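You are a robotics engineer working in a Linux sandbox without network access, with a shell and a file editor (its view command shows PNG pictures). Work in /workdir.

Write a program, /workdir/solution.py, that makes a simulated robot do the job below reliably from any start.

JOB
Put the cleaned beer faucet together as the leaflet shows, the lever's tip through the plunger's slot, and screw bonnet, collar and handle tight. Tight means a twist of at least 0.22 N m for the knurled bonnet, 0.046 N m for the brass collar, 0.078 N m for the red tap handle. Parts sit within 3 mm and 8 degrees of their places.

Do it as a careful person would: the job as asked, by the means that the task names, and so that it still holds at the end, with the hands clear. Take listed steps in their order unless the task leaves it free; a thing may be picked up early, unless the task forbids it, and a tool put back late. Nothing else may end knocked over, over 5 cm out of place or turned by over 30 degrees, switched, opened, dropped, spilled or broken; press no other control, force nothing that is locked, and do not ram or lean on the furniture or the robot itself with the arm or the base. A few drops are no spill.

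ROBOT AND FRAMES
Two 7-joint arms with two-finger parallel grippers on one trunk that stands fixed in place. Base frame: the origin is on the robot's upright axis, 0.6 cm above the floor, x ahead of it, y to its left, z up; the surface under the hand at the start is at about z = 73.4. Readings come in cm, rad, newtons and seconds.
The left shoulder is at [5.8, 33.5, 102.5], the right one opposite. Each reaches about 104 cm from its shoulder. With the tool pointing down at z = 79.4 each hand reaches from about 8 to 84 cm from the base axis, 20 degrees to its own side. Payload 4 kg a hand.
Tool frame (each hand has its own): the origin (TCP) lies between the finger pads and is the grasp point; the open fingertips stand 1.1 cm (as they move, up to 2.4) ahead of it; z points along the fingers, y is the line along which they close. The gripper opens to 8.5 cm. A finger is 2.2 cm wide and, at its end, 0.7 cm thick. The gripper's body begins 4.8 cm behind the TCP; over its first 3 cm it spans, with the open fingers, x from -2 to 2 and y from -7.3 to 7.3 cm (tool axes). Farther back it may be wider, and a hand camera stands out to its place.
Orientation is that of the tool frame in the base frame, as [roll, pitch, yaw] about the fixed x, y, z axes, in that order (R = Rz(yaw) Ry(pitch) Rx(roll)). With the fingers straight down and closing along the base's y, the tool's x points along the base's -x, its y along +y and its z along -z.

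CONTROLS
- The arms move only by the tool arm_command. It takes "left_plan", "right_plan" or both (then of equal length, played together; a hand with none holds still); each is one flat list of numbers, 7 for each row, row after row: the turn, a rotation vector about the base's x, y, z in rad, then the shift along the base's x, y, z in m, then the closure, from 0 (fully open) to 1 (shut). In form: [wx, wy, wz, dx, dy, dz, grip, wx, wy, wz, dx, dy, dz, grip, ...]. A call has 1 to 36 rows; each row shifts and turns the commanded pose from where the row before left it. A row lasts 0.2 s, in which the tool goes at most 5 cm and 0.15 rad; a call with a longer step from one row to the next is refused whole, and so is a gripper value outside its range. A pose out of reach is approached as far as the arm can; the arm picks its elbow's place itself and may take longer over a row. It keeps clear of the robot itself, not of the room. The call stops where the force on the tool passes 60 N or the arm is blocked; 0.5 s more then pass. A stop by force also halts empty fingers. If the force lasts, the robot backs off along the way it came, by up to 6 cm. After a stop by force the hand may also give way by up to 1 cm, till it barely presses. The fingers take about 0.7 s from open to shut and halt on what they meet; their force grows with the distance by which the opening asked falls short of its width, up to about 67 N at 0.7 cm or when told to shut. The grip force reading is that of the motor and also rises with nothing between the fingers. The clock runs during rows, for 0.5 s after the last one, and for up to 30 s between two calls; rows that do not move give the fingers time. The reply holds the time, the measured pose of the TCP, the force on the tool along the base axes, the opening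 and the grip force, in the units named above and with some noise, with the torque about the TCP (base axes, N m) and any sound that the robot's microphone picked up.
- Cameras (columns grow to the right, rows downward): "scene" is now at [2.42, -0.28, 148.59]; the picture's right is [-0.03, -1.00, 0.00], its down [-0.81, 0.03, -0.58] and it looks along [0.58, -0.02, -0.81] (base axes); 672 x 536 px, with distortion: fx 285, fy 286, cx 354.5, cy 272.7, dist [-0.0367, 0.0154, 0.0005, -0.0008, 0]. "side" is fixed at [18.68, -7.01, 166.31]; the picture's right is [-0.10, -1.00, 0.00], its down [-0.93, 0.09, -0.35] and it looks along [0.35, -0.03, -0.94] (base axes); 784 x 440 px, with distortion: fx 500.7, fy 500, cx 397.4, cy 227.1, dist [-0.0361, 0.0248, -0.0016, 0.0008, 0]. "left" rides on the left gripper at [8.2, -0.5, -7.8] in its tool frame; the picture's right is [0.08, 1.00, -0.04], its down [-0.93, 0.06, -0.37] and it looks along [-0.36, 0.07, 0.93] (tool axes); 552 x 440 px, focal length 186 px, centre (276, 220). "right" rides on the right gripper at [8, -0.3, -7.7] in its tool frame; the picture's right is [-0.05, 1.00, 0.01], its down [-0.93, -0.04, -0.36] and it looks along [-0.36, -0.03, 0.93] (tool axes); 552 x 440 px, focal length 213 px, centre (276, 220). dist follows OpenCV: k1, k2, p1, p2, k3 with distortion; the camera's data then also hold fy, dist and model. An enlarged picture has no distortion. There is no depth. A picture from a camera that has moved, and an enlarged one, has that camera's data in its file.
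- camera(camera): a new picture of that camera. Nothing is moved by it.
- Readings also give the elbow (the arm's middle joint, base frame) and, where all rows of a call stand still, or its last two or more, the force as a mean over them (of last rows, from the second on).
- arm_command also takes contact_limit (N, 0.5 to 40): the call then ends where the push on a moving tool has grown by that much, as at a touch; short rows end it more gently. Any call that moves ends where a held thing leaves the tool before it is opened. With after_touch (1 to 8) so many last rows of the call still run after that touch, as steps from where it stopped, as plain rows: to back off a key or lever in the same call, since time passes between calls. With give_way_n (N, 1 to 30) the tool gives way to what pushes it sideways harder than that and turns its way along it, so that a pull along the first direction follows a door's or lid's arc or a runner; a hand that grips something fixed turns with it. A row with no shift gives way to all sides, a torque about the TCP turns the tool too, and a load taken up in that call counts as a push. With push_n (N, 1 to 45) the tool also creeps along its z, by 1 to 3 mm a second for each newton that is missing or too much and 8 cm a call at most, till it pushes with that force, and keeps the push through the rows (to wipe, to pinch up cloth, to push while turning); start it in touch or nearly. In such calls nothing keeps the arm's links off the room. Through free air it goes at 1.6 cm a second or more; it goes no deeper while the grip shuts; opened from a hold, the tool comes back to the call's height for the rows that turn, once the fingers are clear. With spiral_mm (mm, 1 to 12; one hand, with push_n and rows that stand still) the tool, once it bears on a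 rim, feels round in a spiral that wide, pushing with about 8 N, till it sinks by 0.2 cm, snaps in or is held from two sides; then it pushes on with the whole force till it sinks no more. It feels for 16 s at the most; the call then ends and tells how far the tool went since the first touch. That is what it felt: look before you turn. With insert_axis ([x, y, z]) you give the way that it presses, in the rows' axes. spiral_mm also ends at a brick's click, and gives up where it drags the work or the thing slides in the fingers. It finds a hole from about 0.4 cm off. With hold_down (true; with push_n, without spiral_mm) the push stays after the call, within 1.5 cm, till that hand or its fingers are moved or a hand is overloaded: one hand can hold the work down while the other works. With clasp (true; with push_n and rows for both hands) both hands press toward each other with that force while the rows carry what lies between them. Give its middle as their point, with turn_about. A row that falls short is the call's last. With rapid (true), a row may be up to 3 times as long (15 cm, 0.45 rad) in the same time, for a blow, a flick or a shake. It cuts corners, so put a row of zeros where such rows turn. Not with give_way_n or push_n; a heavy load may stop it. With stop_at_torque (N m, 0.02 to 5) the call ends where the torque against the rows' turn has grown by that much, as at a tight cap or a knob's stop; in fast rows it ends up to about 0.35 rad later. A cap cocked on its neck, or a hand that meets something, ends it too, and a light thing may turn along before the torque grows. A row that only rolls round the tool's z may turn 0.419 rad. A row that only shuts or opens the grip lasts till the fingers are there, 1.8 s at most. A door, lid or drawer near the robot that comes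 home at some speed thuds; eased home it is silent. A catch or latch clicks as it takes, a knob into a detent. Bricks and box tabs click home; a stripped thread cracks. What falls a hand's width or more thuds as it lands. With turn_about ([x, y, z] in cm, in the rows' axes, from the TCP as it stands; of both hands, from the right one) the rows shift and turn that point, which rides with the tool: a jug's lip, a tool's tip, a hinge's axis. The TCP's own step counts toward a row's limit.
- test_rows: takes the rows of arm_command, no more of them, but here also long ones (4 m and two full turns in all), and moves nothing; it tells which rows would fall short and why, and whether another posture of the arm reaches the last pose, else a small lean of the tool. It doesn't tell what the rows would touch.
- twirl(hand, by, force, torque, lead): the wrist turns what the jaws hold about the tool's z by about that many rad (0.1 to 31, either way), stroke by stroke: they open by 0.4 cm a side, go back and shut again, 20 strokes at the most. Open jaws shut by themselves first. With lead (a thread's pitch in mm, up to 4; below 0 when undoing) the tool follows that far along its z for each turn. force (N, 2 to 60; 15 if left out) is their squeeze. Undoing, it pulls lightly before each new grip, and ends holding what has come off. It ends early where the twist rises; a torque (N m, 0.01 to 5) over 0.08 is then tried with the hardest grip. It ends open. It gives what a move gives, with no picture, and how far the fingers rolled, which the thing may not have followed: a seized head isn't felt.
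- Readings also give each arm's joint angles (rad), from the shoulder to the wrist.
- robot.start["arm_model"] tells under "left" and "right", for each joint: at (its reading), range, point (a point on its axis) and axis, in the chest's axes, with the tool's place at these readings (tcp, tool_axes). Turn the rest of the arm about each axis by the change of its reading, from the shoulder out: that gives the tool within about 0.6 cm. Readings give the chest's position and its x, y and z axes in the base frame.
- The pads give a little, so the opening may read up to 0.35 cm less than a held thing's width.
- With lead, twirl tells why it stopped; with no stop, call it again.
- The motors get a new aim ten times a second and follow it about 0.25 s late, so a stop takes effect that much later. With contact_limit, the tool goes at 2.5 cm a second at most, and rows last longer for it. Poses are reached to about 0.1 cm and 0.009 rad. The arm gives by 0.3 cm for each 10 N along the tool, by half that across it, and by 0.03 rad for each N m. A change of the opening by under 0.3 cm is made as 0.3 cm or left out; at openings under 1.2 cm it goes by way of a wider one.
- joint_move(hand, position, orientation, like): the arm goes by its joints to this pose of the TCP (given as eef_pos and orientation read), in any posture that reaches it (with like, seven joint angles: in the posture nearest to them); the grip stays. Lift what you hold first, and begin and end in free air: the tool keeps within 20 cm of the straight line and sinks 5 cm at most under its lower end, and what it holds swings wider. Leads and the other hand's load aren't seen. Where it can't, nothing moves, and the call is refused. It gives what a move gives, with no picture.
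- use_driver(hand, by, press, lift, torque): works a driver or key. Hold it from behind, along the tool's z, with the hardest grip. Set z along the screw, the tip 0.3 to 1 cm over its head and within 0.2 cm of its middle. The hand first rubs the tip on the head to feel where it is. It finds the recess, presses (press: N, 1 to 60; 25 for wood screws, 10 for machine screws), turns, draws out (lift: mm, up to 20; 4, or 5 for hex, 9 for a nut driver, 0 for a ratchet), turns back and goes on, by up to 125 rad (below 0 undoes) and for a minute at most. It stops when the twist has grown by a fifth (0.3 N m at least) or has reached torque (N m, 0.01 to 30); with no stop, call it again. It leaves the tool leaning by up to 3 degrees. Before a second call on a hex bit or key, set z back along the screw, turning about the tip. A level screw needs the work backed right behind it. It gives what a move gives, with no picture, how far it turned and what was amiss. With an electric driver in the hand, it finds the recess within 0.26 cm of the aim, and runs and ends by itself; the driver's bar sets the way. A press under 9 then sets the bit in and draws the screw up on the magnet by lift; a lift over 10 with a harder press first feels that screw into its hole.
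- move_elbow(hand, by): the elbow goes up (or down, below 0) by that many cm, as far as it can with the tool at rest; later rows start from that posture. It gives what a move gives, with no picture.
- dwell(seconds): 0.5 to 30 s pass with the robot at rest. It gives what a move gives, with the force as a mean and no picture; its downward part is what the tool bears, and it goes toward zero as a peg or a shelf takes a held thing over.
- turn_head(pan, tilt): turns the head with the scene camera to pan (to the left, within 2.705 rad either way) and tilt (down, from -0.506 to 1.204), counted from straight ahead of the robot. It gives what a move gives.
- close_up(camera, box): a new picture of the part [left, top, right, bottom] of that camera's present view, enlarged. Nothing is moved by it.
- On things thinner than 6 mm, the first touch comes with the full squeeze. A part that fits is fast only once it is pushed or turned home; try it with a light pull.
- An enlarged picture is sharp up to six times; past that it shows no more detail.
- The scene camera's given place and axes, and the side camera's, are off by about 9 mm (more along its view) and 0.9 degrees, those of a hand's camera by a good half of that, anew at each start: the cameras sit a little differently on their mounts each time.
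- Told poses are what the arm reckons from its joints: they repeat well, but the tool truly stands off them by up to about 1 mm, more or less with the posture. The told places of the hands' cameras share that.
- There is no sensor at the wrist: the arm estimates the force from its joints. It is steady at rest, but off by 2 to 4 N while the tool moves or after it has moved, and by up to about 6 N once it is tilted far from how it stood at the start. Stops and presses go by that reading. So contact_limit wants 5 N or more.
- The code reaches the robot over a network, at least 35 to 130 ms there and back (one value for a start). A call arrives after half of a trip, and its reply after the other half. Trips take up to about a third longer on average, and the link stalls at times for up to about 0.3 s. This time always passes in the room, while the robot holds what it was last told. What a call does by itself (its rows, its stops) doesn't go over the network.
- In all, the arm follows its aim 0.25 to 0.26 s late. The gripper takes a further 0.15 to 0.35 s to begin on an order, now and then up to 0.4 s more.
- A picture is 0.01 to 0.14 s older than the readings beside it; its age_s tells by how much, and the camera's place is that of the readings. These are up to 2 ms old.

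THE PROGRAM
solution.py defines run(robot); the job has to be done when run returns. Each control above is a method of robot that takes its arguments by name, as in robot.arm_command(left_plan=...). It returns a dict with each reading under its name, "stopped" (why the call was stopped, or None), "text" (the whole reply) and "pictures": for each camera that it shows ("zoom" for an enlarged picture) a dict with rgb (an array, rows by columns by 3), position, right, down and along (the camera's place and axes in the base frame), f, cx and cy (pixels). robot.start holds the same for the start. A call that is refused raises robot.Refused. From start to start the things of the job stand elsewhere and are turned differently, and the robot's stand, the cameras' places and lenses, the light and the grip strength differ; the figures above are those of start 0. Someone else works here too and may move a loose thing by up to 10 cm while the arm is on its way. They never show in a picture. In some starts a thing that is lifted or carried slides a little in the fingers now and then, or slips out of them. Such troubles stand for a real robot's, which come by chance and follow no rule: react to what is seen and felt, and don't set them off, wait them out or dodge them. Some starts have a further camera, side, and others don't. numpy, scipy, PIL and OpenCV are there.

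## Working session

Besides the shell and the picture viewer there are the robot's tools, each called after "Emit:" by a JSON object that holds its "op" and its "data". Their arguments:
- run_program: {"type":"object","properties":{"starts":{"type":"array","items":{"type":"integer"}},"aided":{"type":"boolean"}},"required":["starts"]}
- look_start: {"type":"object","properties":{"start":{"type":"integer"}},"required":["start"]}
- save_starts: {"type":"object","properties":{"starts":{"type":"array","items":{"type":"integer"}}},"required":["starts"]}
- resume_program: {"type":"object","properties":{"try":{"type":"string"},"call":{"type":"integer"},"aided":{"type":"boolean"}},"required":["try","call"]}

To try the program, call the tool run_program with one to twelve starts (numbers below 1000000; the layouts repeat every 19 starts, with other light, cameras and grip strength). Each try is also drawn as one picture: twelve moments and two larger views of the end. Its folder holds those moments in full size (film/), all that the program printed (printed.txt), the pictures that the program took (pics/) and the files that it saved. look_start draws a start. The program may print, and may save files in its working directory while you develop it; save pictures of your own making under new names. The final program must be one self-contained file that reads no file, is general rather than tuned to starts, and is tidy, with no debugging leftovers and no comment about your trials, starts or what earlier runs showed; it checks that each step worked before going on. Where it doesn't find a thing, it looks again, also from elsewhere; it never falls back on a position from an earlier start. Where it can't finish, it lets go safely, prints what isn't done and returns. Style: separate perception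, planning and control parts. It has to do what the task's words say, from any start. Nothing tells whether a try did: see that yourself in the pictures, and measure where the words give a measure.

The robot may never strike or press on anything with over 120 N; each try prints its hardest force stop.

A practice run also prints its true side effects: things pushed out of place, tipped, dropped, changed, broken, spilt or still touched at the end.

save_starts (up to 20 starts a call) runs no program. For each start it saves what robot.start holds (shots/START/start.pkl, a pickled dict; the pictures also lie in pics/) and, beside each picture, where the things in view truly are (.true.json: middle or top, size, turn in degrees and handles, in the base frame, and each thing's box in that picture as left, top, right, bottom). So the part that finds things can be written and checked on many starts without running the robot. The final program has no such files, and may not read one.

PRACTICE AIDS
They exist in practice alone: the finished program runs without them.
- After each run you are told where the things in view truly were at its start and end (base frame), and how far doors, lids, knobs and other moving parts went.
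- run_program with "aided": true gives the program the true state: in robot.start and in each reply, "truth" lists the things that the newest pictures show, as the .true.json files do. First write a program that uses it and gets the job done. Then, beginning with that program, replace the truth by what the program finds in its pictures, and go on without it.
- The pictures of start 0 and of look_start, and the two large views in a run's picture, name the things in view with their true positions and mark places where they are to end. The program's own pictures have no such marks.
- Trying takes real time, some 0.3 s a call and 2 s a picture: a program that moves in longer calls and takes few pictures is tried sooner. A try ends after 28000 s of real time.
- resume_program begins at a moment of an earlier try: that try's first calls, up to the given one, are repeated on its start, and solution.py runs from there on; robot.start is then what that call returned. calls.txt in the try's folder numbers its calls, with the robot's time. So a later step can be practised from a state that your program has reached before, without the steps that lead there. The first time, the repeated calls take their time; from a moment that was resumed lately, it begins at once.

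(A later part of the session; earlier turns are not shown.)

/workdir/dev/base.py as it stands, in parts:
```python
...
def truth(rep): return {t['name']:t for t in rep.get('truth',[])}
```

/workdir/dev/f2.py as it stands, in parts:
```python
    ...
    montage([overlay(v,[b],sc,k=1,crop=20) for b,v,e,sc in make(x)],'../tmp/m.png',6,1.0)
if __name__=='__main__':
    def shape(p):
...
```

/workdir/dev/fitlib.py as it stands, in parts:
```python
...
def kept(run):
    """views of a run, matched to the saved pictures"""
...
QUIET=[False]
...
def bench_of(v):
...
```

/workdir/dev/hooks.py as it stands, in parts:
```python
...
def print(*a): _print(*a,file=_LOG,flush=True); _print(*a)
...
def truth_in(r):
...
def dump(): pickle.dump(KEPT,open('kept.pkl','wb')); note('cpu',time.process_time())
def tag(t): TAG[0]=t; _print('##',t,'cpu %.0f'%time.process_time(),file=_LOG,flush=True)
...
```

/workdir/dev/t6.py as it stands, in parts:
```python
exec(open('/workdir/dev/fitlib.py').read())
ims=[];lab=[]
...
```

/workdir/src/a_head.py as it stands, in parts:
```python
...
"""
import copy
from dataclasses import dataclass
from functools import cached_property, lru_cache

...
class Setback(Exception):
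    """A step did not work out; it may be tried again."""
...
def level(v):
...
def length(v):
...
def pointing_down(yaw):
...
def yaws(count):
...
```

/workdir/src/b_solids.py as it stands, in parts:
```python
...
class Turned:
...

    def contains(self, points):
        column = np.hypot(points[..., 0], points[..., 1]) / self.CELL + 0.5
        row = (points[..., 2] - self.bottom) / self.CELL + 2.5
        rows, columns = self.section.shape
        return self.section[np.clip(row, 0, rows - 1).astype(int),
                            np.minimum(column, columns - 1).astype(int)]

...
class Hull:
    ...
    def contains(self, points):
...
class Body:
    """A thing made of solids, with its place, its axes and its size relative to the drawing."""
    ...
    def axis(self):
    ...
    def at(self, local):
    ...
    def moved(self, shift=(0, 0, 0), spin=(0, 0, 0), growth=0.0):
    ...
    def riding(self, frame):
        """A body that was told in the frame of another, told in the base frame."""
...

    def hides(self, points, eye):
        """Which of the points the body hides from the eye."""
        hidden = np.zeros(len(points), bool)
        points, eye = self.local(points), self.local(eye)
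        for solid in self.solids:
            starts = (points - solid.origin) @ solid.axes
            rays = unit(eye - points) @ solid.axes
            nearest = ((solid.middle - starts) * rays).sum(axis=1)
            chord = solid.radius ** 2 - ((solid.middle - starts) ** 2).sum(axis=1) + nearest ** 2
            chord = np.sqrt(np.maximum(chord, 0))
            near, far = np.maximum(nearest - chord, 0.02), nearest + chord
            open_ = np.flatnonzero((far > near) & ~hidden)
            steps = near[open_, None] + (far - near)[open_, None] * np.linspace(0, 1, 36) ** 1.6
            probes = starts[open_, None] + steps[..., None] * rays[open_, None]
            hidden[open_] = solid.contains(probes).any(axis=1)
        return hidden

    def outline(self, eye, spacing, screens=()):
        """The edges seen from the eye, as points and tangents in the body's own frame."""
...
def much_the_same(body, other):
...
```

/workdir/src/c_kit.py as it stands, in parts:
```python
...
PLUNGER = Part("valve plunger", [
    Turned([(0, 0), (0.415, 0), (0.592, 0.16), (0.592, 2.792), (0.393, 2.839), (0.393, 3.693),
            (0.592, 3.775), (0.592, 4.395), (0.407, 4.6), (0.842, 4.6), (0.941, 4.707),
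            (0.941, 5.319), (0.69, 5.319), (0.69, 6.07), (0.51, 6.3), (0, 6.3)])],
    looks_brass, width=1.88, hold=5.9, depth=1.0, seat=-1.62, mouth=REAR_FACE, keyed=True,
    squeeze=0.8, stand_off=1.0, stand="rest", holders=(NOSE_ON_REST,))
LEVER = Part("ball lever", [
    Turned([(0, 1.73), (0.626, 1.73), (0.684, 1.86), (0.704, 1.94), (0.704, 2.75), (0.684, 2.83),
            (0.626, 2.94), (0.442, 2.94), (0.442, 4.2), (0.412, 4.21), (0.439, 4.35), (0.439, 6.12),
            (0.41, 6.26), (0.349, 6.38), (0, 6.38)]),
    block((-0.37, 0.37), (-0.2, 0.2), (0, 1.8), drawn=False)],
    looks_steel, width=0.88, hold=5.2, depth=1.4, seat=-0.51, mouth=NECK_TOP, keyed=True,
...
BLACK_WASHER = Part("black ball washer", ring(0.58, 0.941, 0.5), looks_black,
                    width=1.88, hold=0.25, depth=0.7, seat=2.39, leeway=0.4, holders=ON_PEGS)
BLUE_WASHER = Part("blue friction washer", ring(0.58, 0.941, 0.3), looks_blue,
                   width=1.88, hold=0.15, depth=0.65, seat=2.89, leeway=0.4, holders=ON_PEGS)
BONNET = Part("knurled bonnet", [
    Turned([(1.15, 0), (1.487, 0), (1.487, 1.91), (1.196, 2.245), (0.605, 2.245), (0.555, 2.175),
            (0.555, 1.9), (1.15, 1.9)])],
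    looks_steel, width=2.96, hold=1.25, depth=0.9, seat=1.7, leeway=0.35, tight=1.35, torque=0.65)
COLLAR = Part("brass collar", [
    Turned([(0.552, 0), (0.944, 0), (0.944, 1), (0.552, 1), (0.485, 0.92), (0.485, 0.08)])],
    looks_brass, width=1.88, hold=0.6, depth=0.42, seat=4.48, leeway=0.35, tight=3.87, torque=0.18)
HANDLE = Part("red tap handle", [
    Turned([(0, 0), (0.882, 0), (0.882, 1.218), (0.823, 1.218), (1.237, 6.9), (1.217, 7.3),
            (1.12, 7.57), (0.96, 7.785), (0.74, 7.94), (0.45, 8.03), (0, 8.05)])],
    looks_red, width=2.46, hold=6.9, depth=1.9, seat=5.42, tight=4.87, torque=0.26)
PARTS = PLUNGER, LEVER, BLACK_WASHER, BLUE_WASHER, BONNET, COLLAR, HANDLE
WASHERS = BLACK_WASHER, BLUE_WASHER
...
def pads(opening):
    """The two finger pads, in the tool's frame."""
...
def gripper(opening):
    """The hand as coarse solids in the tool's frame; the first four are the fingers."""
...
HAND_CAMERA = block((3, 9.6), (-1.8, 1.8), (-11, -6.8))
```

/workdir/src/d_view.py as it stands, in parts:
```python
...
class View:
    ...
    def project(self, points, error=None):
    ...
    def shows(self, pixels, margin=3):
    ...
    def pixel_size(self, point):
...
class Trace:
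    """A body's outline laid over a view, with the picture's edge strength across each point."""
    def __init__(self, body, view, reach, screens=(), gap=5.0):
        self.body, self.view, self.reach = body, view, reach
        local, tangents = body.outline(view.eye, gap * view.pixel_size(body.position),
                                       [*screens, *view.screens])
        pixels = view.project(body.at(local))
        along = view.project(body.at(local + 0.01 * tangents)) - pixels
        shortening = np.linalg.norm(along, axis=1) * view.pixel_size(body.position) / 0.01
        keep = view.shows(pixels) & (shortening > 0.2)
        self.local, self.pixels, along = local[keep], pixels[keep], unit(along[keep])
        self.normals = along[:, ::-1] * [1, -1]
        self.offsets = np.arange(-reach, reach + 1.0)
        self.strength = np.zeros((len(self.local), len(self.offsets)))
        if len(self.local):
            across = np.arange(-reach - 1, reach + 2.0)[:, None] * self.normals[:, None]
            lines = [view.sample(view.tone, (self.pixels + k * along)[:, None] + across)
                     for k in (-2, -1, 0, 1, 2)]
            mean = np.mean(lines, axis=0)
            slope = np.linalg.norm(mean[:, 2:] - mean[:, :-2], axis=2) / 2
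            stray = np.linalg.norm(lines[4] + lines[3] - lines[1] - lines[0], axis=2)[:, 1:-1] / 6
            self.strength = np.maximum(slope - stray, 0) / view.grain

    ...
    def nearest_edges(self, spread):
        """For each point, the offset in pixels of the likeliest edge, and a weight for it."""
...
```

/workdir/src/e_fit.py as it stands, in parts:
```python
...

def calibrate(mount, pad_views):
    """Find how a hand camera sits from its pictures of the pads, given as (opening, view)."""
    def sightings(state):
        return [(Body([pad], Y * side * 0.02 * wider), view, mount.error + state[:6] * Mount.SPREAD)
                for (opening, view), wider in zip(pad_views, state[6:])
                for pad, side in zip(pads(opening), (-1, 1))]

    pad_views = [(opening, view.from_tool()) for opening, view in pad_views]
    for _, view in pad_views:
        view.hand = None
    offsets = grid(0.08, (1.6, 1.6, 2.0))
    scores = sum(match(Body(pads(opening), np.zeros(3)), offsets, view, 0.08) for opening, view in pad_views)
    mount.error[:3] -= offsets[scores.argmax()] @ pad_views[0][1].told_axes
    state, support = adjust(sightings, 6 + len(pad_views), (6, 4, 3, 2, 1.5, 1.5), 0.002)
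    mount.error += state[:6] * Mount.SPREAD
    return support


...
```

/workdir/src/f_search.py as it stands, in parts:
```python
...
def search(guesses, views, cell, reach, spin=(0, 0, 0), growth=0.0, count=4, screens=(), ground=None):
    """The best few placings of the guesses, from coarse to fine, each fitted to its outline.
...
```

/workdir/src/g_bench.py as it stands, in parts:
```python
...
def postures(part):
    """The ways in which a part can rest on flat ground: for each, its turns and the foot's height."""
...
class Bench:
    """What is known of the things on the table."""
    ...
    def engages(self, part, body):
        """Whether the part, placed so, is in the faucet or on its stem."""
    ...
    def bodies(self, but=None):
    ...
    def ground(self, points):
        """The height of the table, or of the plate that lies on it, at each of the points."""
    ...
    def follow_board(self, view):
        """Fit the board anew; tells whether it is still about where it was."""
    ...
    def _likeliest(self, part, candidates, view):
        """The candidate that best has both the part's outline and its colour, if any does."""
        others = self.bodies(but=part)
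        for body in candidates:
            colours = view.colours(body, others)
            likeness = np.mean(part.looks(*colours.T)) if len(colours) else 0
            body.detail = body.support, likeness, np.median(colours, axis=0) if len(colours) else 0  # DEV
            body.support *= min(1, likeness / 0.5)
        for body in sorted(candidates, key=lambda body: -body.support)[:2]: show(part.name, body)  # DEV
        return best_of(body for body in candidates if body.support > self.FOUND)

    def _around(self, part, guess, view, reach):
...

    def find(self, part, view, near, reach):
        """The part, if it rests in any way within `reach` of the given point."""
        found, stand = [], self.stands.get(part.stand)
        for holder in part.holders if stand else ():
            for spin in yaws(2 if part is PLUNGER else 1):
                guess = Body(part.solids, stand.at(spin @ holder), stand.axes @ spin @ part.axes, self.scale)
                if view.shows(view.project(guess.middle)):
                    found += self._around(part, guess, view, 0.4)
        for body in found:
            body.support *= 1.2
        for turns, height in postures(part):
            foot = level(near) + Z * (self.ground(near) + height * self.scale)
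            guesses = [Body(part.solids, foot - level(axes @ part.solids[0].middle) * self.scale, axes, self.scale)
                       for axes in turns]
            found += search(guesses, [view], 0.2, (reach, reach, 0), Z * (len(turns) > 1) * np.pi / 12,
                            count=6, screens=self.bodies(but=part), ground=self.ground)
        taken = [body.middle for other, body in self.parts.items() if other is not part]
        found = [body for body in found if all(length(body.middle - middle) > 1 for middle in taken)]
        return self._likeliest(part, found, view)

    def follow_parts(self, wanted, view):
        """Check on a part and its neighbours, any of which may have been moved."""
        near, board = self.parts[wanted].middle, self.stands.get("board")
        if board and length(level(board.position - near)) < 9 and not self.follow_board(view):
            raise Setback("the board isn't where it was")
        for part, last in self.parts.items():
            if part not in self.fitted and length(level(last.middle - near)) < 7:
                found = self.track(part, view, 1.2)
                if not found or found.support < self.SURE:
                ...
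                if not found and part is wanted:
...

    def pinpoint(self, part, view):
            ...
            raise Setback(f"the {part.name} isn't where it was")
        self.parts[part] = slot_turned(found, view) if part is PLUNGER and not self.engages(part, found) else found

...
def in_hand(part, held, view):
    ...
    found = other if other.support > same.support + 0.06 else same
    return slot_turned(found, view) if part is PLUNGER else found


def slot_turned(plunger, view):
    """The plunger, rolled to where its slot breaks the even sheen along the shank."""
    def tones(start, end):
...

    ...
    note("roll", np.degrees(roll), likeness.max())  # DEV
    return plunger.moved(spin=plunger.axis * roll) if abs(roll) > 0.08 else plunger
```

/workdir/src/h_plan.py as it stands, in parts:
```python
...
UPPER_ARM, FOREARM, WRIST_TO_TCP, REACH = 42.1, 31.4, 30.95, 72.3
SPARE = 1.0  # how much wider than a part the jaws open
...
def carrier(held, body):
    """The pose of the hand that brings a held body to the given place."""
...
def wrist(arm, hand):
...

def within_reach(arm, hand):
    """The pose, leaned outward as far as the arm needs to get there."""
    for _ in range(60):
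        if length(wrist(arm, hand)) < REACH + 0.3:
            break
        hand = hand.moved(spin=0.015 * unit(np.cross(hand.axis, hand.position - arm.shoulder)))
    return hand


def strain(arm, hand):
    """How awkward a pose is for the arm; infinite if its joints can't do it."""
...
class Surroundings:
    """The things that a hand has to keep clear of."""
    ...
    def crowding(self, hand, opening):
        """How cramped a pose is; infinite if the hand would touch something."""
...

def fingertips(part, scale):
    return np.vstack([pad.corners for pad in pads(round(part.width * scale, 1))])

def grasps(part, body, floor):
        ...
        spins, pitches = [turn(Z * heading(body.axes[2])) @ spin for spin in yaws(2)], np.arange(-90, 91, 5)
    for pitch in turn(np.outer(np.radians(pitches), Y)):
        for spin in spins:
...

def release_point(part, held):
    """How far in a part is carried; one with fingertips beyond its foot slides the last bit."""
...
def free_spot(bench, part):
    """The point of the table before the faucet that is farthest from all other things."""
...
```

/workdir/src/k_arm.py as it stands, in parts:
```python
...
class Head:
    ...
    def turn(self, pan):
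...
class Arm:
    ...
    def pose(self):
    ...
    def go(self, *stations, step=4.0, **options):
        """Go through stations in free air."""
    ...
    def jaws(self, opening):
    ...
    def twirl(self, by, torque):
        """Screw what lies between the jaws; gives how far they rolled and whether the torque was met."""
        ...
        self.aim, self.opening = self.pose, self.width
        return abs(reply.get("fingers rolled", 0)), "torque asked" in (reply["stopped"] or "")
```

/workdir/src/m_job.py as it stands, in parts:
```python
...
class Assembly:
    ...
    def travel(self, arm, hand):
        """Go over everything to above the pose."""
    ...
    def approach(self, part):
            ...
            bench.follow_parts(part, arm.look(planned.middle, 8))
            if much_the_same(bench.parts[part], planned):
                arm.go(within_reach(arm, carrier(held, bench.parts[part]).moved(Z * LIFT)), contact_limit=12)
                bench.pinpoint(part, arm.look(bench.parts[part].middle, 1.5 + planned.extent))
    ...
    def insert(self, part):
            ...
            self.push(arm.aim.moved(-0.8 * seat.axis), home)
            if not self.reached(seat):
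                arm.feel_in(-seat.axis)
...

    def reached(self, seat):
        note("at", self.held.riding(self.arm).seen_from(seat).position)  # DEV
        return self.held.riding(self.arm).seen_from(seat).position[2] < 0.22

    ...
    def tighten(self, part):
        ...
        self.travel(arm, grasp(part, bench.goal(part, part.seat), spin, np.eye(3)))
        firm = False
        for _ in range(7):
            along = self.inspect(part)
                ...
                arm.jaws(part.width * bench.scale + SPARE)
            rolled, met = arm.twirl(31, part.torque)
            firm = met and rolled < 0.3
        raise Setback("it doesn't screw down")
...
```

View /workdir/tmp/m.png

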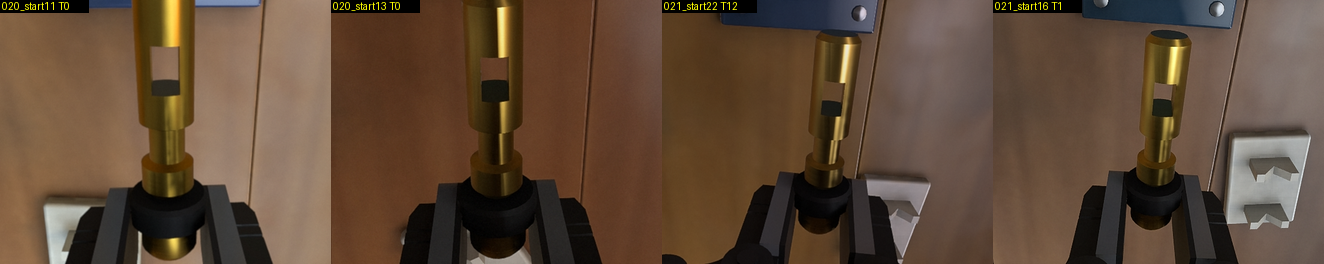

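```bash
cd /workdir && rm -rf src_old && cp -r src src_old && python3 - <<'E'
import re
def sub(f,a,b,n=1):
    s=open('src/'+f).read(); assert s.count(a)>=1,(f,a); assert n!=1 or s.count(a)==1,(f,a,s.count(a)); open('src/'+f,'w').write(s.replace(a,b))
sub('e_fit.py','''def calibrate(mount, pad_views):''','''def weigh_anew(candidates, view, known):
    """Count only those edges for a candidate that the known bodies neither hide nor account for."""
    free = np.ones(view.rgb.shape[:2], np.uint8)
    for body in known:
        radius = round(max(3, 0.12 / view.pixel_size(body.middle)))
        for pixel in Trace(body, view, 1, known, gap=radius).pixels.round().astype(int):
            cv2.circle(free, pixel.tolist(), radius, 0, -1)
    for body in candidates:
        trace = Trace(body, view, 5, known)
        offsets, trust = trace.nearest_edges(1.5)
        own = free[tuple(trace.pixels[:, ::-1].round().astype(int).T)] > 0
        whole = len(body.outline(view.eye, trace.spacing)[0])
        body.support = float(trust[own & (abs(offsets) < 1.5)].sum() / max(own.sum(), whole / 2))


def calibrate(mount, pad_views):''')
sub('d_view.py','''        self.body, self.view, self.reach = body, view, reach
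        local, tangents = body.outline(view.eye, gap * view.pixel_size(body.position),
                                       [*screens, *view.screens])''','''        self.spacing = gap * view.pixel_size(body.position)
        local, tangents = body.outline(view.eye, self.spacing, [*screens, *view.screens])''')
sub('b_solids.py','''    def hides(self, points, eye):''','''    def contains(self, points):
        points = self.local(points)
        return np.any([solid.contains((points - solid.origin) @ solid.axes) for solid in self.solids], axis=0)

    def hides(self, points, eye):''')
a=open('src/g_bench.py').read()
i=a.index('    def find(self, part, view'); j=a.index('    def follow_parts')
a=a[:i]+'''    def find(self, part, view, near, reach):
        """The part, if it rests in any way within `reach` of the given point."""
        at_home, loose, stand, others = [], [], self.stands.get(part.stand), self.bodies(but=part)
        for holder in part.holders if stand else ():
            for spin in yaws(2 if part is PLUNGER else 1):
                guess = Body(part.solids, stand.at(spin @ holder), stand.axes @ spin @ part.axes, self.scale)
                if view.shows(view.project(guess.middle)):
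                    at_home += self._around(part, guess, view, 0.4)
        for turns, height in postures(part):
            foot = level(near) + Z * (self.ground(near) + height * self.scale)
            guesses = [Body(part.solids, foot - level(axes @ part.solids[0].middle) * self.scale, axes, self.scale)
                       for axes in turns]
            loose += search(guesses, [view], 0.2, (reach, reach, 0), Z * (len(turns) > 1) * np.pi / 12,
                            count=6, screens=others, ground=self.ground)
        found = [body for body in loose if all(other.contains(body.skin + 0.1 * Z).mean() < 0.05 for other in others)]
        taken = [body.middle for other, body in self.parts.items() if other is not part]
        found = [body for body in found + at_home if all(length(body.middle - middle) > 1 for middle in taken)]
        weigh_anew(found, view, others)
        for body in at_home:
            body.support *= 1.2
        return self._likeliest(part, found, view)

'''+a[j:]
a=a.replace("likeness / 0.5","likeness / 0.4")
open('src/g_bench.py','w').write(a)
E
grep -n "trace\.\(body\|view\|reach\)\|t\.body\|t\.view" src/*.py dev/fitlib.py
cat > dev/t7.py <<'E'
exec(open('/workdir/dev/fitlib.py').read())
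import time
QUIET[0]=True
CAND=[]
_l=Bench._likeliest
def lk(self,part,c,view):
    r=_l(self,part,c,view); CAND[:]=c; return r
Bench._likeliest=lk
def rep(part,truth):
    e=[length(b.at(Z*part.height/2)-truth[part.name]['centre']) for b in CAND]
    t=max([b.support for b,x in zip(CAND,e) if x<.5],default=0); n=max([b.support for b,x in zip(CAND,e) if .5<=x<2],default=0); f=max([b.support for b,x in zip(CAND,e) if x>=2],default=0)
    return '%s %.2f/%.2f/%.2f%s'%(part.name.split()[0 if part in WASHERS else -1][:5],t,n,f,'!' if t<max(n,f) else '')
if __name__=='__main__':
  for r in sys.argv[1:]:
    V=kept(r); T=V[0].truth
    for v in V:
        for k,x in v.truth.items(): T.setdefault(k,x)
    S=[v for v in V if v.tag=='stock'][:3]; out=[]; t0=time.time()
    b=bench_of(S[1]); b.follow_board(S[1])
    for part in (HANDLE, BONNET, LEVER, BLUE_WASHER, BLACK_WASHER, COLLAR, PLUNGER):
        f=b.find(part,S[1 if part.stand=='board' else 2],b.stands[part.stand].position,11 if part.stand=='board' else 4)
        if f: b.parts[part]=f
        out.append(rep(part,T))
    print(r,*out,'%.0fs'%(time.time()-t0),flush=True)
E
export OMP_NUM_THREADS=1; (python3 dev/t7.py 021_start8 021_start16 020_start11 > tmp/a.txt 2>&1 &  python3 dev/t7.py 021_start22 021_start33 020_start13 > tmp/b.txt 2>&1; wait); cat tmp/a.txt tmp/b.txt
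```

```text
021_start8 handl 0.93/0.14/0.52 bonne 0.86/0.00/0.36 lever 0.91/0.65/0.52 blue 1.01/0.00/0.00 black 1.07/0.00/0.32 colla 0.90/0.66/0.00 plung 0.90/0.42/0.00 7s
021_start16 handl 0.93/0.38/0.00 bonne 0.94/0.29/0.34 lever 0.91/0.53/0.23 blue 0.88/0.00/0.00 black 1.05/0.00/0.06 colla 0.89/0.00/0.00 plung 0.91/0.26/0.07 6s
Traceback (most recent call last):
  File "/workdir/dev/t7.py", line 21, in <module>
    f=b.find(part,S[1 if part.stand=='board' else 2],b.stands[part.stand].position,11 if part.stand=='board' else 4)
                  ~^^^^^^^^^^^^^^^^^^^^^^^^^^^^^^^^^
IndexError: list index out of range
021_start22 handl 0.86/0.00/0.00 bonne 0.85/0.44/0.36 lever 1.10/0.00/0.39 blue 1.01/0.00/0.00 black 1.01/0.00/0.12 colla 0.88/0.00/0.00 plung 0.87/0.25/0.25 7s
021_start33 handl 0.87/0.00/0.00 bonne 0.83/0.36/0.26 lever 0.73/0.32/0.39 blue 1.01/0.00/0.02 black 1.16/0.00/0.10 colla 0.88/0.00/0.00 plung 0.87/0.23/0.00 7s
Traceback (most recent call last):
  File "/workdir/dev/t7.py", line 21, in <module>
    f=b.find(part,S[1 if part.stand=='board' else 2],b.stands[part.stand].position,11 if part.stand=='board' else 4)
                  ~^^^^^^^^^^^^^^^^^^^^^^^^^^^^^^^^^
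IndexError: list index out of range
```

```bash
cd /workdir && cat > dev/ed.py <<'E'
def sub(f,a,b):
    s=open('/workdir/src/'+f).read(); assert s.count(a)==1,(f,a,s.count(a)); open('/workdir/src/'+f,'w').write(s.replace(a,b))
def between(f,a,b,new):
    s=open('/workdir/src/'+f).read(); i=s.index(a); j=s.index(b,i+1) if b else len(s); open('/workdir/src/'+f,'w').write(s[:i]+new+s[j:])
E
python3 - <<'E'
exec(open('/workdir/dev/ed.py').read())
between('h_plan.py','''    for pitch in turn(np.outer''','def release_point','''    target, tips = body.at(Z * part.hold), fingertips(part, body.scale, SPARE)
    for pitch in turn(np.outer(np.radians(pitches), Y)):
        for hand in (grasp(part, body, spin, pitch) for spin in spins):
            heights, closing = hand.at(tips)[:, 2] - floor, hand.axes[:, 1]
            rise = max(0.12 - heights.min(), 0)
            if hand.axis[2] > -0.6 or (rise > 0.15 and abs(closing[2]) > 0.04):
                continue
            if rise > 0.15 and target[2] < floor + 0.8:  # only the pads' lowest corners get at it
                way = level(target - hand.at(tips[heights < heights.min() + 0.08]).mean(axis=0))
                hand = hand.moved(way - closing * (way @ closing))
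            yield hand.moved(Z * rise)


''')
sub('h_plan.py','''def fingertips(part, scale):
    return np.vstack([pad.corners for pad in pads(round(part.width * scale, 1))])''','''def fingertips(part, scale, spare=0.0):
    return np.vstack([pad.corners for pad in pads(round(part.width * scale + spare, 1))])''')
sub('h_plan.py','''def within_reach(arm, hand):
    """The pose, leaned outward as far as the arm needs to get there."""
    for _ in range(60):
        if length(wrist(arm, hand)) < REACH + 0.3:
''','''def reaches(arm, hand):
    return length(wrist(arm, hand)) < REACH + 0.3


def within_reach(arm, hand):
    """The pose, leaned outward as far as the arm needs to get there."""
    for _ in range(60):
        if reaches(arm, hand):
''')
sub('m_job.py','''                if much_the_same(bench.parts[part], planned):
                    return carrier(held, bench.parts[part])''','''                hand = carrier(held, bench.parts[part])
                if much_the_same(bench.parts[part], planned) and reaches(arm, hand):
                    return hand''')
sub('g_bench.py','''        self.parts[part] = slot_turned(found, view) if part is PLUNGER and not self.engages(part, found) else found''','''        if part is PLUNGER and not self.engages(part, found):
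            found = slot_turned(found, view, 0.25)
        self.parts[part] = found''')
sub('g_bench.py','return slot_turned(found, view) if part is PLUNGER else found','return slot_turned(found, view, 0.08) if part is PLUNGER else found')
sub('g_bench.py','''def slot_turned(plunger, view):
    """The plunger, rolled to where its slot breaks the even sheen along the shank."""''','''def slot_turned(plunger, view, least):
    """The plunger, rolled to where its slot breaks the shank's even sheen, if that is over `least`."""''')
sub('g_bench.py','abs(roll) > 0.08','abs(roll) > least')
sub('c_kit.py','torque=0.65','torque=0.45')
sub('c_kit.py','seat=5.42, tight=4.87, torque=0.26','seat=5.42, leeway=0.28, tight=4.87, torque=0.21')
sub('a_head.py','import copy\n','import copy\nimport re\n')
sub('k_arm.py','''        return abs(reply.get("fingers rolled", 0)), "torque asked" in (reply["stopped"] or "")''','''        why = reply["stopped"] or ""
        slipped = re.search(r"at about ([\\d.]+) N m", why)
        met = float(slipped[1]) > 0.7 * torque if slipped else "torque asked" in why
        return abs(reply.get("fingers rolled", 0)), met''')
sub('m_job.py','''        firm = False
''','''        firm = met = False
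''')
sub('m_job.py','''            rolled, met = arm.twirl(31, part.torque)
            firm = met and rolled < 0.3''','''            met_before = met and not firm
            rolled, met = arm.twirl(31, part.torque)
            firm = met and (met_before or rolled < 0.3)''')
s=open('/workdir/src/m_job.py').read()
s=s.replace('self.reached(seat)','self.reached(part, seat)').replace('def reached(self, seat)','def reached(self, part, seat)').replace('.position[2] < 0.22','.position[2] < part.leeway').replace('''                if self.reached(part, seat):
                    return

    def let_go''','''                if self.reached(LEVER, seat):
                    return

    def let_go''')
open('/workdir/src/m_job.py','w').write(s)
E
grep -n "reached(" src/m_job.py
cat > dev/e15.py <<'E'
# Recovery test: each part is once let go a few cm over free table, in a tumbling pose.
import random
_run=run; _insert=Assembly.insert; DROPPED=set()
def insert(self, part):
    if part not in DROPPED:
        DROPPED.add(part); arm,bench=self.arm,self.bench
        rng=random.Random(int(bench.table*1000)+len(DROPPED))
        tag('drop '+part.name)
        spot=free_spot(bench,part); lean={PLUNGER:0.5,LEVER:0.5,HANDLE:0.6,COLLAR:1.0,BONNET:1.05}.get(part,0)
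        S=Surroundings(bench,but=part)
        for _ in range(3000):
            a=rng.uniform(0,6.3); axes=turn(lean*np.array([np.cos(a),np.sin(a),0]))@pointing_down(rng.uniform(0,6.3))
            if part is not PLUNGER and abs(axes[2,1])>0.1: continue
            hand=pose(spot,axes); low=min(hand.at(np.vstack([s.corners for s in (*gripper(4.0),HAND_CAMERA)]+[self.held.skin]))[:,2])
            hand=hand.moved(Z*(bench.table+0.8-low)+level(spot-self.held.riding(hand).middle))
            if strain(arm,hand)<np.inf and strain(arm,hand.moved(12*Z))<np.inf and S.crowding(hand,4)<0.1:
                self.travel(arm,hand); arm.go(hand,contact_limit=12); o=arm.opening; arm.jaws(o+2); arm.go(arm.aim.moved(Z*7)); arm.jaws(o)
                raise Setback('test release')
    _insert(self,part)
Assembly.insert=insert
def run(robot):
    try: truth_in(robot.start); _run(robot)
    except Exception: print(traceback.format_exc()[-700:])
    finally: dump()
E
dev/mk.sh dev/e15.py; cat layouts.txt | head -22 | cut -c1-150
```

```text
288:            if not self.reached(part, seat):
290:            if part is LEVER and not self.reached(part, seat):
292:            if self.reached(part, seat):
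307:    def reached(self, part, seat):
321:                if self.reached(LEVER, seat):
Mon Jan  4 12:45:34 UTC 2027
START 0 ['scene', 'right', 'left', 'side'] [42.48, 17.68, 107.89] [50.55, -20.07, 103.36] [-0.035, 0.948] [285, 213, 186, 501]
   ball lever             [54.0, 7.2, 77.5] [1.4, 1.4, 6.4] -69.0 0 [74.3, 80.7] 
   black ball washer      [48.8, 5.1, 75.4] [1.8, 1.9, 0.5] -57.0 0 [75.1, 75.6] 
   blue friction washer   [46.8, 10.1, 75.3] [1.8, 1.9, 0.3] -65.0 0 [75.1, 75.4] 
   brass collar           [50.4, 13.4, 74.6] [1.8, 1.9, 1.0] 43.0 0 [74.1, 75.1] 
   drying board           [49.4, 11.2, 74.7] [16.9, 10.9, 2.7] -69.0 0 [73.3, 76.0] 
   faucet leaflet         [82.7, -1.8, 87.2] [43.7, 20.0, 27.6] -78.0 0 [73.3, 101.0] 
   knurled bonnet         [46.1, 14.1, 75.3] [2.9, 3.0, 2.2] -115.0 0 [74.1, 76.4] 
   plunger rest           [59.9, -32.7, 74.5] [6.4, 4.4, 2.3] -103.0 0 [73.3, 75.6] 
   red tap handle         [49.7, 18.8, 78.2] [2.5, 2.5, 8.0] 97.0 0 [74.1, 82.2] 
   valve plunger          [59.7, -33.6, 75.8] [6.3, 1.9, 1.9] -103.0 0 [74.8, 76.7] 
START 1 ['scene', 'right', 'left', 'side'] [47.79, 25.87, 101.36] [43.53, -14.76, 110.0] [0.164, 0.958] [380, 186, 202, 599]
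   ball lever             [55.2, 12.3, 77.3] [1.4, 1.4, 6.1] -50.0 0 [74.2, 80.3] 
   black ball washer      [51.2, 9.0, 75.2] [1.7, 1.8, 0.5] 130.0 0 [75.0, 75.5] 
   blue friction washer   [47.8, 12.9, 75.1] [1.7, 1.8, 0.3] 140.0 0 [75.0, 75.3] 
   brass collar           [50.6, 17.1, 74.5] [1.7, 1.8, 1.0] 21.0 0 [74.1, 75.0] 
   drying board           [49.8, 14.6, 74.6] [16.2, 10.5, 2.6] -50.0 0 [73.3, 75.9] 
   knurled bonnet         [43.7, 14.9, 75.1] [2.8, 2.9, 2.1] 48.0 0 [74.1, 76.2] 
   red tap handle         [47.2, 20.5, 77.9] [2.4, 2.4, 7.7] -162.0 0 [74.1, 81.8] 
   valve plunger          [72.3, -19.2, 75.6] [6.0, 1.8, 1.8] -75.0 0 [74.7, 76.5] 
START 2 ['scene', 'right', 'left', 'side'] [47.63, 26.16, 105.54] [44.07, -13.06, 111.21] [0.091, 0.757] [327, 190, 218, 470]
   ball lever             [50.7, 13.4, 78.0] [1.4, 1.4, 6.4] -95.0 0 [74.8, 81.2] 
```

Emit:
{"op": "run_program", "data": {"starts": [0], "aided": true}}

```text
start 0: the program ran to its end; ended at 289 s after 156 calls; force stops 0; side effects: none; picture: runs/022_start0/film.png
truly, at the start (base frame, cm): valve plunger middle [59.7, -33.6, 75.8], turned -103.0 degrees; ball lever middle [54.0, 7.2, 77.5], turned -69.0 degrees; black ball washer middle [48.8, 5.1, 75.4], turned -57.0 degrees; blue friction washer middle [46.8, 10.1, 75.3], turned -65.0 degrees; knurled bonnet middle [46.1, 14.1, 75.3], turned -115.0 degrees; brass collar middle [50.4, 13.4, 74.6], turned 43.0 degrees; red tap handle middle [49.7, 18.8, 78.2], turned 97.0 degrees; plunger rest middle [59.9, -32.7, 74.5], turned -103.0 degrees; drying board middle [49.4, 11.2, 74.7], turned -69.0 degrees; faucet leaflet middle [82.7, -1.8, 87.2], turned -78.0 degrees
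truly, at the end (base frame, cm): valve plunger middle [57.1, -14.4, 81.0], turned -89.0 degrees; ball lever middle [54.0, 7.2, 77.5], turned -69.0 degrees; black ball washer middle [48.8, 5.1, 75.4], turned -57.0 degrees; blue friction washer middle [46.8, 10.1, 75.3], turned -65.0 degrees; knurled bonnet middle [46.1, 14.1, 75.3], turned -115.0 degrees; brass collar middle [50.4, 13.4, 74.6], turned 43.0 degrees; red tap handle middle [49.7, 18.8, 78.2], turned 97.0 degrees; white spacer middle [48.6, -56.9, 75.2], turned -56.0 degrees; white spacer middle [48.2, -67.5, 75.2], turned -89.0 degrees; rubber bumper middle [46.1, -76.1, 74.3], turned -89.0 degrees; scrap tray middle [58.8, -63.7, 74.7], turned -56.0 degrees; rubber bumper middle [54.1, -75.9, 74.3], turned -89.0 degrees; black rod grip middle [64.1, -75.8, 76.9], turned -89.0 degrees; plunger rest middle [59.9, -32.7, 74.5], turned -102.0 degrees
Setback with the valve plunger: test release.
Setback with the valve plunger: stopped in row 4 (left hand): the arm was blocked (hand on something outside); the commanded pose is now the measured one.
Setback with the valve plunger: stopped in row 5 (right hand): the force on the tool changed by as much as was asked; the commanded pose now lies on the row's line, as far along as the tool got.
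Setback with the valve plunger: it isn't seen to sit right.
Setback with the valve plunger: the valve plunger isn't where it was.
Setback with the valve plunger: there is no way to take the valve plunger.
Setback with the valve plunger: the valve plunger isn't where it was.
Setback with the valve plunger: the valve plunger isn't where it was.
Stopped: the valve plunger didn't go on in 8 tries. Not done: valve plunger, ball lever, black ball washer, blue friction washer, knurled bonnet, brass collar, red tap handle.
```

```bash
cd /workdir && cat > dev/lg.sh <<'E'
#!/bin/bash
# lg.sh RUN from to [keep-part-regex] [width]
f=/workdir/runs/$1/log.txt
if [[ $2 =~ ^[0-9]+$ ]]; then sed -n "$2,$3p" $f; else sed -n "/$2/,/$3/p" $f; fi | grep -v "  view \| n2 d\[[-0. 1-9]*\] *p" | awk -v k="${4:-.}" '!/FIT/ || $0~k' | sed -E 's/; the commanded pose.*//; s/J\[[^]]*\]//; s/ +/ /g; s/\[ /[/g; s/ \]/]/g; s/\{.contact_limit.: ([0-9]+)\}/cl\1/; s/\] s[0-9.]+ sup/] sup/; s/valve //; s/ball lever/lever/; s/(ball|friction) washer//; s/knurled //; s/brass //; s/red tap //; s/the force on the tool changed.*/CONTACT/; s/ x \[[^]]*\]//; s/(\.[0-9][0-9])[0-9]+/\1/g; s/(sup[0-9.]+ [0-9.]+ [0-9.]+) \[[^]]*\]/\1/' | cut -c1-${5:-170}
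E
dev/lg.sh 022_start0 "## drop valve" "isn't where" "plunger|held" | head -90
```

```text
## drop plunger cpu 36
 [90.2] r n32 d[-9.48 11. 7.11] p[49.67 -25.39 88.48] lean[0.48 0.14] yaw-5.21 f[1.1 -2.4 0.1] w1.87 g56.7 
 [95.2] r n4 d[0. 0. -10.68] cl12 p[49.61 -25.45 77.76] lean[0.48 0.14] yaw-5.21 f[0.1 -0.1 1.] w1.87 g56.0 
 [97.0] r n3 d[0. 0. 0.] p[49.63 -25.45 77.81] lean[0.48 0.14] yaw-5.21 f[-0.5 -0.6 0.7] w3.03 g0.1 
 [98.2] r n3 d[0. 0. 7.] p[49.63 -25.41 84.88] lean[0.48 0.14] yaw-5.21 f[1.3 -2.1 -1.1] w3.03 g0.0 
 [100.0] r n3 d[0. 0. 0.] p[49.64 -25.44 84.8] lean[0.48 0.14] yaw-5.21 f[0.5 -1.1 -0.4] w1.05 g0.0 
Setback with the plunger: test release.
## recover plunger cpu 36
 [101.5] r n3 d[0. 0. 0.] p[49.64 -25.44 84.8] lean[0.48 0.14] yaw-5.21 f[0.3 -0.9 -0.3] w2.86 g0.2 
 [102.9] r n4 d[-0.07 -0.03 4.1] p[49.56 -25.44 89.01] lean[0.48 0.14] yaw-5.21 f[1.2 -2.9 -0.2] w2.86 g0.0 
 [103.6] r n1 d[-0.08 0. 0.01] p[49.47 -25.46 88.96] lean[0.48 0.14] yaw-5.21 f[1.5 -3.8 0.9] w2.86 g0.0 
 [109.6] r n27 d[-9.56 -32.56 10.99] p[39.88 -57.93 99.91] lean[-0.00 0.00] yaw-2.19 f[2.5 0.3 -1.5] w2.86 g0.1 
## stock cpu 36
 FIT plunger [56.46 -34.88 74.61] z [0.43 0.89 0.07] sup0.02 0.06 0.16 ERR[9.93 -4.36 0.66]
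 FIT plunger [61.42 -30.47 74.61] z [-0.95 0.27 0.07] sup0.02 0.07 0.11 ERR[10.52 -1.9 0.66]
## search plunger cpu 61
 FIT plunger [46.06 -30.21 74.] z [0.60 0.79 0.07] sup0.69 0.69 0.71 ERR[0.05 -0.02 0.04]
 FIT plunger [51.64 -23.29 74.] z [-0.7 -0.71 0.07] sup0.38 0.38 0.55 ERR[1.54 2.18 0.04]
 FIT plunger [46.06 -30.21 74.] z [0.60 0.79 0.07] sup0.69 0.69 0.71 ERR[0.05 -0.02 0.04]
 TRUE plunger ([47.9, -27.7, 74.2], 53.0, 34, [72.6, 75.7])
## pick plunger cpu 62
 plan plunger lying_room 1.33 left [-0.21 0.16 0. 0.92]
 [142.0] l n24 d[9.82 -83.23 -12.55] p[49.99 -25.34 87.28] lean[-0.22 0.16] yaw0.92 f[-0.5 -1.8 0.9] w2.92 g0.1 
 FIT plunger [46.06 -30.20 74.] z [0.60 0.79 0.07] sup0.67 0.67 0.71 ERR[0.05 -0.01 0.04]
 FIT plunger [46.06 -30.20 73.98] z [0.60 0.79 0.08] sup0.59 0.59 0.71 ERR[0.05 -0.01 0.04]
 [145.9] l n3 d[0. 0.01 -7.28] cl12 p[49.98 -25.36 80.02] lean[-0.21 0.16] yaw0.92 f[0.9 -1.3 1.1] w2.92 g0.0 
 FIT plunger [46.02 -30.21 74.] z [0.60 0.79 0.07] sup0.63 0.63 0.69 ERR[0.01 -0.01 0.04]
 FIT plunger [46.02 -30.21 73.98] z [0.60 0.79 0.07] sup0.57 0.57 0.69 ERR[0.02 -0.01 0.01]
 roll 34.0 0.92
 plan plunger seats_askew 3.52 left [-0.09 0.03 0. 0.91]
 [147.8] l n5 d[-0.22 -0.17 7.23] p[49.74 -25.53 87.39] lean[-0.11 0.01] yaw0.92 f[0.3 -1.3 -0.6] w2.92 g0.1 
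 FIT plunger [46.03 -30.21 74.] z [0.60 0.79 0.07] sup0.69 0.69 0.73 ERR[0.02 -0.01 0.04]
 FIT plunger [46.04 -30.20 73.95] z [0.60 0.79 0.07] sup0.63 0.63 0.72 ERR[0.03 -0. -0.]
 [151.7] l n3 d[0.01 0.01 -7.21] cl12 p[49.8 -25.48 80.07] lean[-0.09 0.03] yaw0.92 f[0.2 -0.2 0.8] w2.92 g0.1 
 FIT plunger [46.03 -30.23 74.] z [0.60 0.79 0.07] sup0.68 0.68 0.66 ERR[0.02 -0.03 0.04]
 FIT plunger [46.04 -30.21 73.93] z [0.60 0.79 0.07] sup0.63 0.63 0.66 ERR[0.04 -0.01 -0.04]
 roll 0.0 0.92
 [154.7] l n11 d[-0. -0.03 -4.2] cl10 p[49.79 -25.52 75.91] lean[-0.09 0.03] yaw0.92 f[0.8 -1.9 1.2] w2.92 g0.1 
 [159.3] l n3 d[0. 0. 0.] p[49.61 -25.47 75.99] lean[-0.09 0.03] yaw0.92 f[1. -2.2 1.2] w1.84 g66.9 
 TRUE plunger ([47.9, -27.8, 74.2], 52.0, 34, [72.6, 75.7])
 [161.9] l n10 d[0. 0. 4.2] cl20 p[49.59 -25.48 80.22] lean[-0.1 0.03] yaw0.92 f[1.2 -0.2 -1.1] w1.84 g66.8 
## insert plunger cpu 63
 [168.8] l n31 d[6.51 2.31 10.42] p[56.02 -23.32 90.62] lean[0.27 -1.45] yaw-1.39 f[-1. 1.5 -5.4] w1.84 g67.2 
 [170.2] l n4 d[-0.41 -0.02 -9.25] p[55.61 -23.33 81.35] lean[0.27 -1.44] yaw-1.39 f[-0.3 2.9 -4.6] w1.84 g67.1 
 FIT held was [5.73 0.02 2.57] z [-0.98 -0.00 -0.17] sup0.00 
 FIT held same [5.73 0.04 2.59] z [-0.98 -0.00 -0.16] sup0.57 
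 FIT held other [5.71 0.05 2.64] z [-0.98 -0.00 -0.17] sup0.58 
 roll -2.0 0.94
 TRUE plunger ([57.2, -20.3, 81.2], -89.0, 120, [79.9, 82.5])
 FIT plunger [57.09 -17.21 81.21] z [0.01 -1. -0.00] sup0.00 ERR[-0.06 -0.06 0.01]
 [172.0] l n2 d[-0.19 0.65 -0.1] cl12 p[55.49 -22.62 81.25] lean[0.25 -1.45] yaw-1.40 f[0.3 1.4 -2.9] w1.84 g66.8 
 [180.6] l n21 d[-0.04 5.3 0.] cl8 p[55.45 -17.38 81.21] lean[0.25 -1.45] yaw-1.40 f[-0.8 0.3 -2.6] w1.84 g66.6 
 at [-0.02 -0.05 0.00]
 at [-0.02 -0.05 0.00]
 [182.2] l n3 d[0. 0. 0.] p[55.43 -17.29 81.22] lean[0.25 -1.45] yaw-1.40 f[-0.2 1. -3.] w2.89 g0.1 
 [184.0] l n4 d[-0.01 -1.07 4.2] p[55.45 -17.37 81.69] lean[0.25 -1.43] yaw-1.43 f[2.6 -0.1 -1.6] w2.89 g0.1 stops so far: 1 | stopped in row 4 (left hand): the arm was b
Setback with the plunger: stopped in row 4 (left hand): the arm was blocked (hand on something outside)
## recover plunger cpu 64
 [185.2] l n3 d[0. 0. 0.] p[55.44 -17.38 81.64] lean[0.24 -1.43] yaw-1.43 f[1.1 -0.4 -2.2] w2.89 g0.1 stops so far: 1
 [187.3] l n4 d[-0. -1.01 4.15] p[55.44 -18.29 85.49] lean[0.25 -1.43] yaw-1.43 f[1. 3.4 -2.9] w2.89 g0.0 stops so far: 1
 [195.8] l {'position': [40.0, 58.0, 100.0], 'orientation': [3.14, 0.0, -0.94], 'like': [-0.6, 0.35, 0.0, 1.65, 0.0, 1.15, 1.55]} p[40. 58.02 100.02] lean[0.00 -0.00] yaw
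 [199.6] r n15 d[17. 45.1 -12.87] p[56.87 -12.85 86.99] lean[-0.00 0.00] yaw-1.59 f[-0.1 -2.4 -0.4] w2.86 g0.0 stops so far: 1
 FIT plunger [57.14 -12.11 81.18] z [0.00 -1. -0.01] sup0.60 0.6 0.46 ERR[0.05 0.24 0.15]
 FIT plunger [57.13 -11.66 81.19] z [0.00 -1. -0.00] sup0.28 0.46 0.24 ERR[0.06 0.69 0.17]
 along plunger -0.82
 TRUE plunger ([57.1, -15.5, 81.0], -90.0, 56, [79.4, 82.6])
## pick plunger cpu 65
 plan plunger seats 3.16 right [0.01 0.34 0. -1.56]
 [202.0] r n5 d[0.63 -5.12 0.69] p[57.58 -18.01 87.69] lean[0.00 0.34] yaw-1.55 f[-1.7 -0.4 1.2] w2.86 g0.1 stops so far: 1
 FIT plunger [57.17 -12.40 81.15] z [-0.00 -0.99 -0.05] sup0.63 0.63 0.65 ERR[0.07 -0.05 -0.02]
 FIT plunger [57.21 -12.28 81.18] z [-0.00 -1. -0.01] sup0.61 0.61 0.68 ERR[0.11 0.07 0.15]
 [203.6] r n2 d[0.01 -0.35 -1.49] cl12 p[57.53 -18.38 86.2] lean[0.05 0.34] yaw-1.55 f[0.4 -0.9 -0.7] w2.86 g0.1 stops so far: 1
 FIT plunger [57.16 -12.45 81.26] z [0. -0.99 -0.09] sup0.63 0.63 0.58 ERR[0.07 -0.08 -0.04]
 FIT plunger [57.18 -12.38 81.15] z [0. -0.99 -0.05] sup0.60 0.6 0.6 ERR[0.09 -0.03 -0.02]
 [206.6] r n11 d[-0. -0.08 -4.33] cl10 p[57.53 -18.46 81.84] lean[0.08 0.34] yaw-1.54 f[-0.9 -0.6 1.4] w2.86 g0.0 stops so far: 1
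 [209.8] r n3 d[0. 0. 0.] p[57.63 -18.44 81.96] lean[0.08 0.34] yaw-1.54 f[-0.2 -0.7 0.4] w1.84 g58.7 stops so far: 1
 TRUE plunger ([57.1, -15.5, 81.0], -89.0, 56, [79.4, 82.6])
 [211.5] r n11 d[0.05 -4.55 -0.08] cl20 p[57.63 -18.55 82.02] lean[0.08 0.34] yaw-1.54 f[-0.8 -0.5 0.1] w1.84 g58.6 stops so far: 1 | stopped in row 5 (right hand): CONTA
Setback with the plunger: stopped in row 5 (right hand): CONTACT
## recover plunger cpu 65
 [213.1] r n3 d[0. 0. 0.] p[57.63 -18.69 82.02] lean[0.08 0.34] yaw-1.54 f[-0.5 -1. -0.4] w2.89 g0.0 stops so far: 1
 [214.4] r n4 d[0.01 -1.14 4.2] p[57.62 -19.77 86.23] lean[0.08 0.34] yaw-1.54 f[-2.6 -1.9 -0.5] w2.89 g0.0 stops so far: 1
 [216.0] r n5 d[-0.49 6.75 1.02] p[57.11 -13.01 87.22] lean[0.00 -0.00] yaw-1.59 f[2. -2.7 -1.2] w2.89 g0.1 stops so far: 1
 FIT plunger [57.14 -12.41 81.20] z [0.00 -1. -0.00] sup0.34 0.34 0.57 ERR[0.07 0.14 0.18]
 FIT plunger [57.15 -12.96 81.20] z [0.00 -1. -0.00] sup0.20 0.2 0.55 ERR[0.07 -0.41 0.2]
 along plunger None
 TRUE plunger ([57.1, -15.7, 81.0], -89.0, 56, [79.4, 82.6])
 [217.9] r n4 d[-6. 0. 0.01] p[51.03 -13.01 87.18] lean[0.00 -0.00] yaw-1.60 f[3. -2.2 -0.7] w2.89 g0.1 stops so far: 1
 FIT plunger [57.14 -12.57 81.13] z [-0.00 -1. -0.00] sup0.69 0.69 0.51 ERR[0.02 -0.02 0.12]
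 FIT plunger [57.15 -11.38 81.14] z [0.01 -1. 0.00] sup0.36 0.36 0.4 ERR[0.09 1.18 0.16]
```

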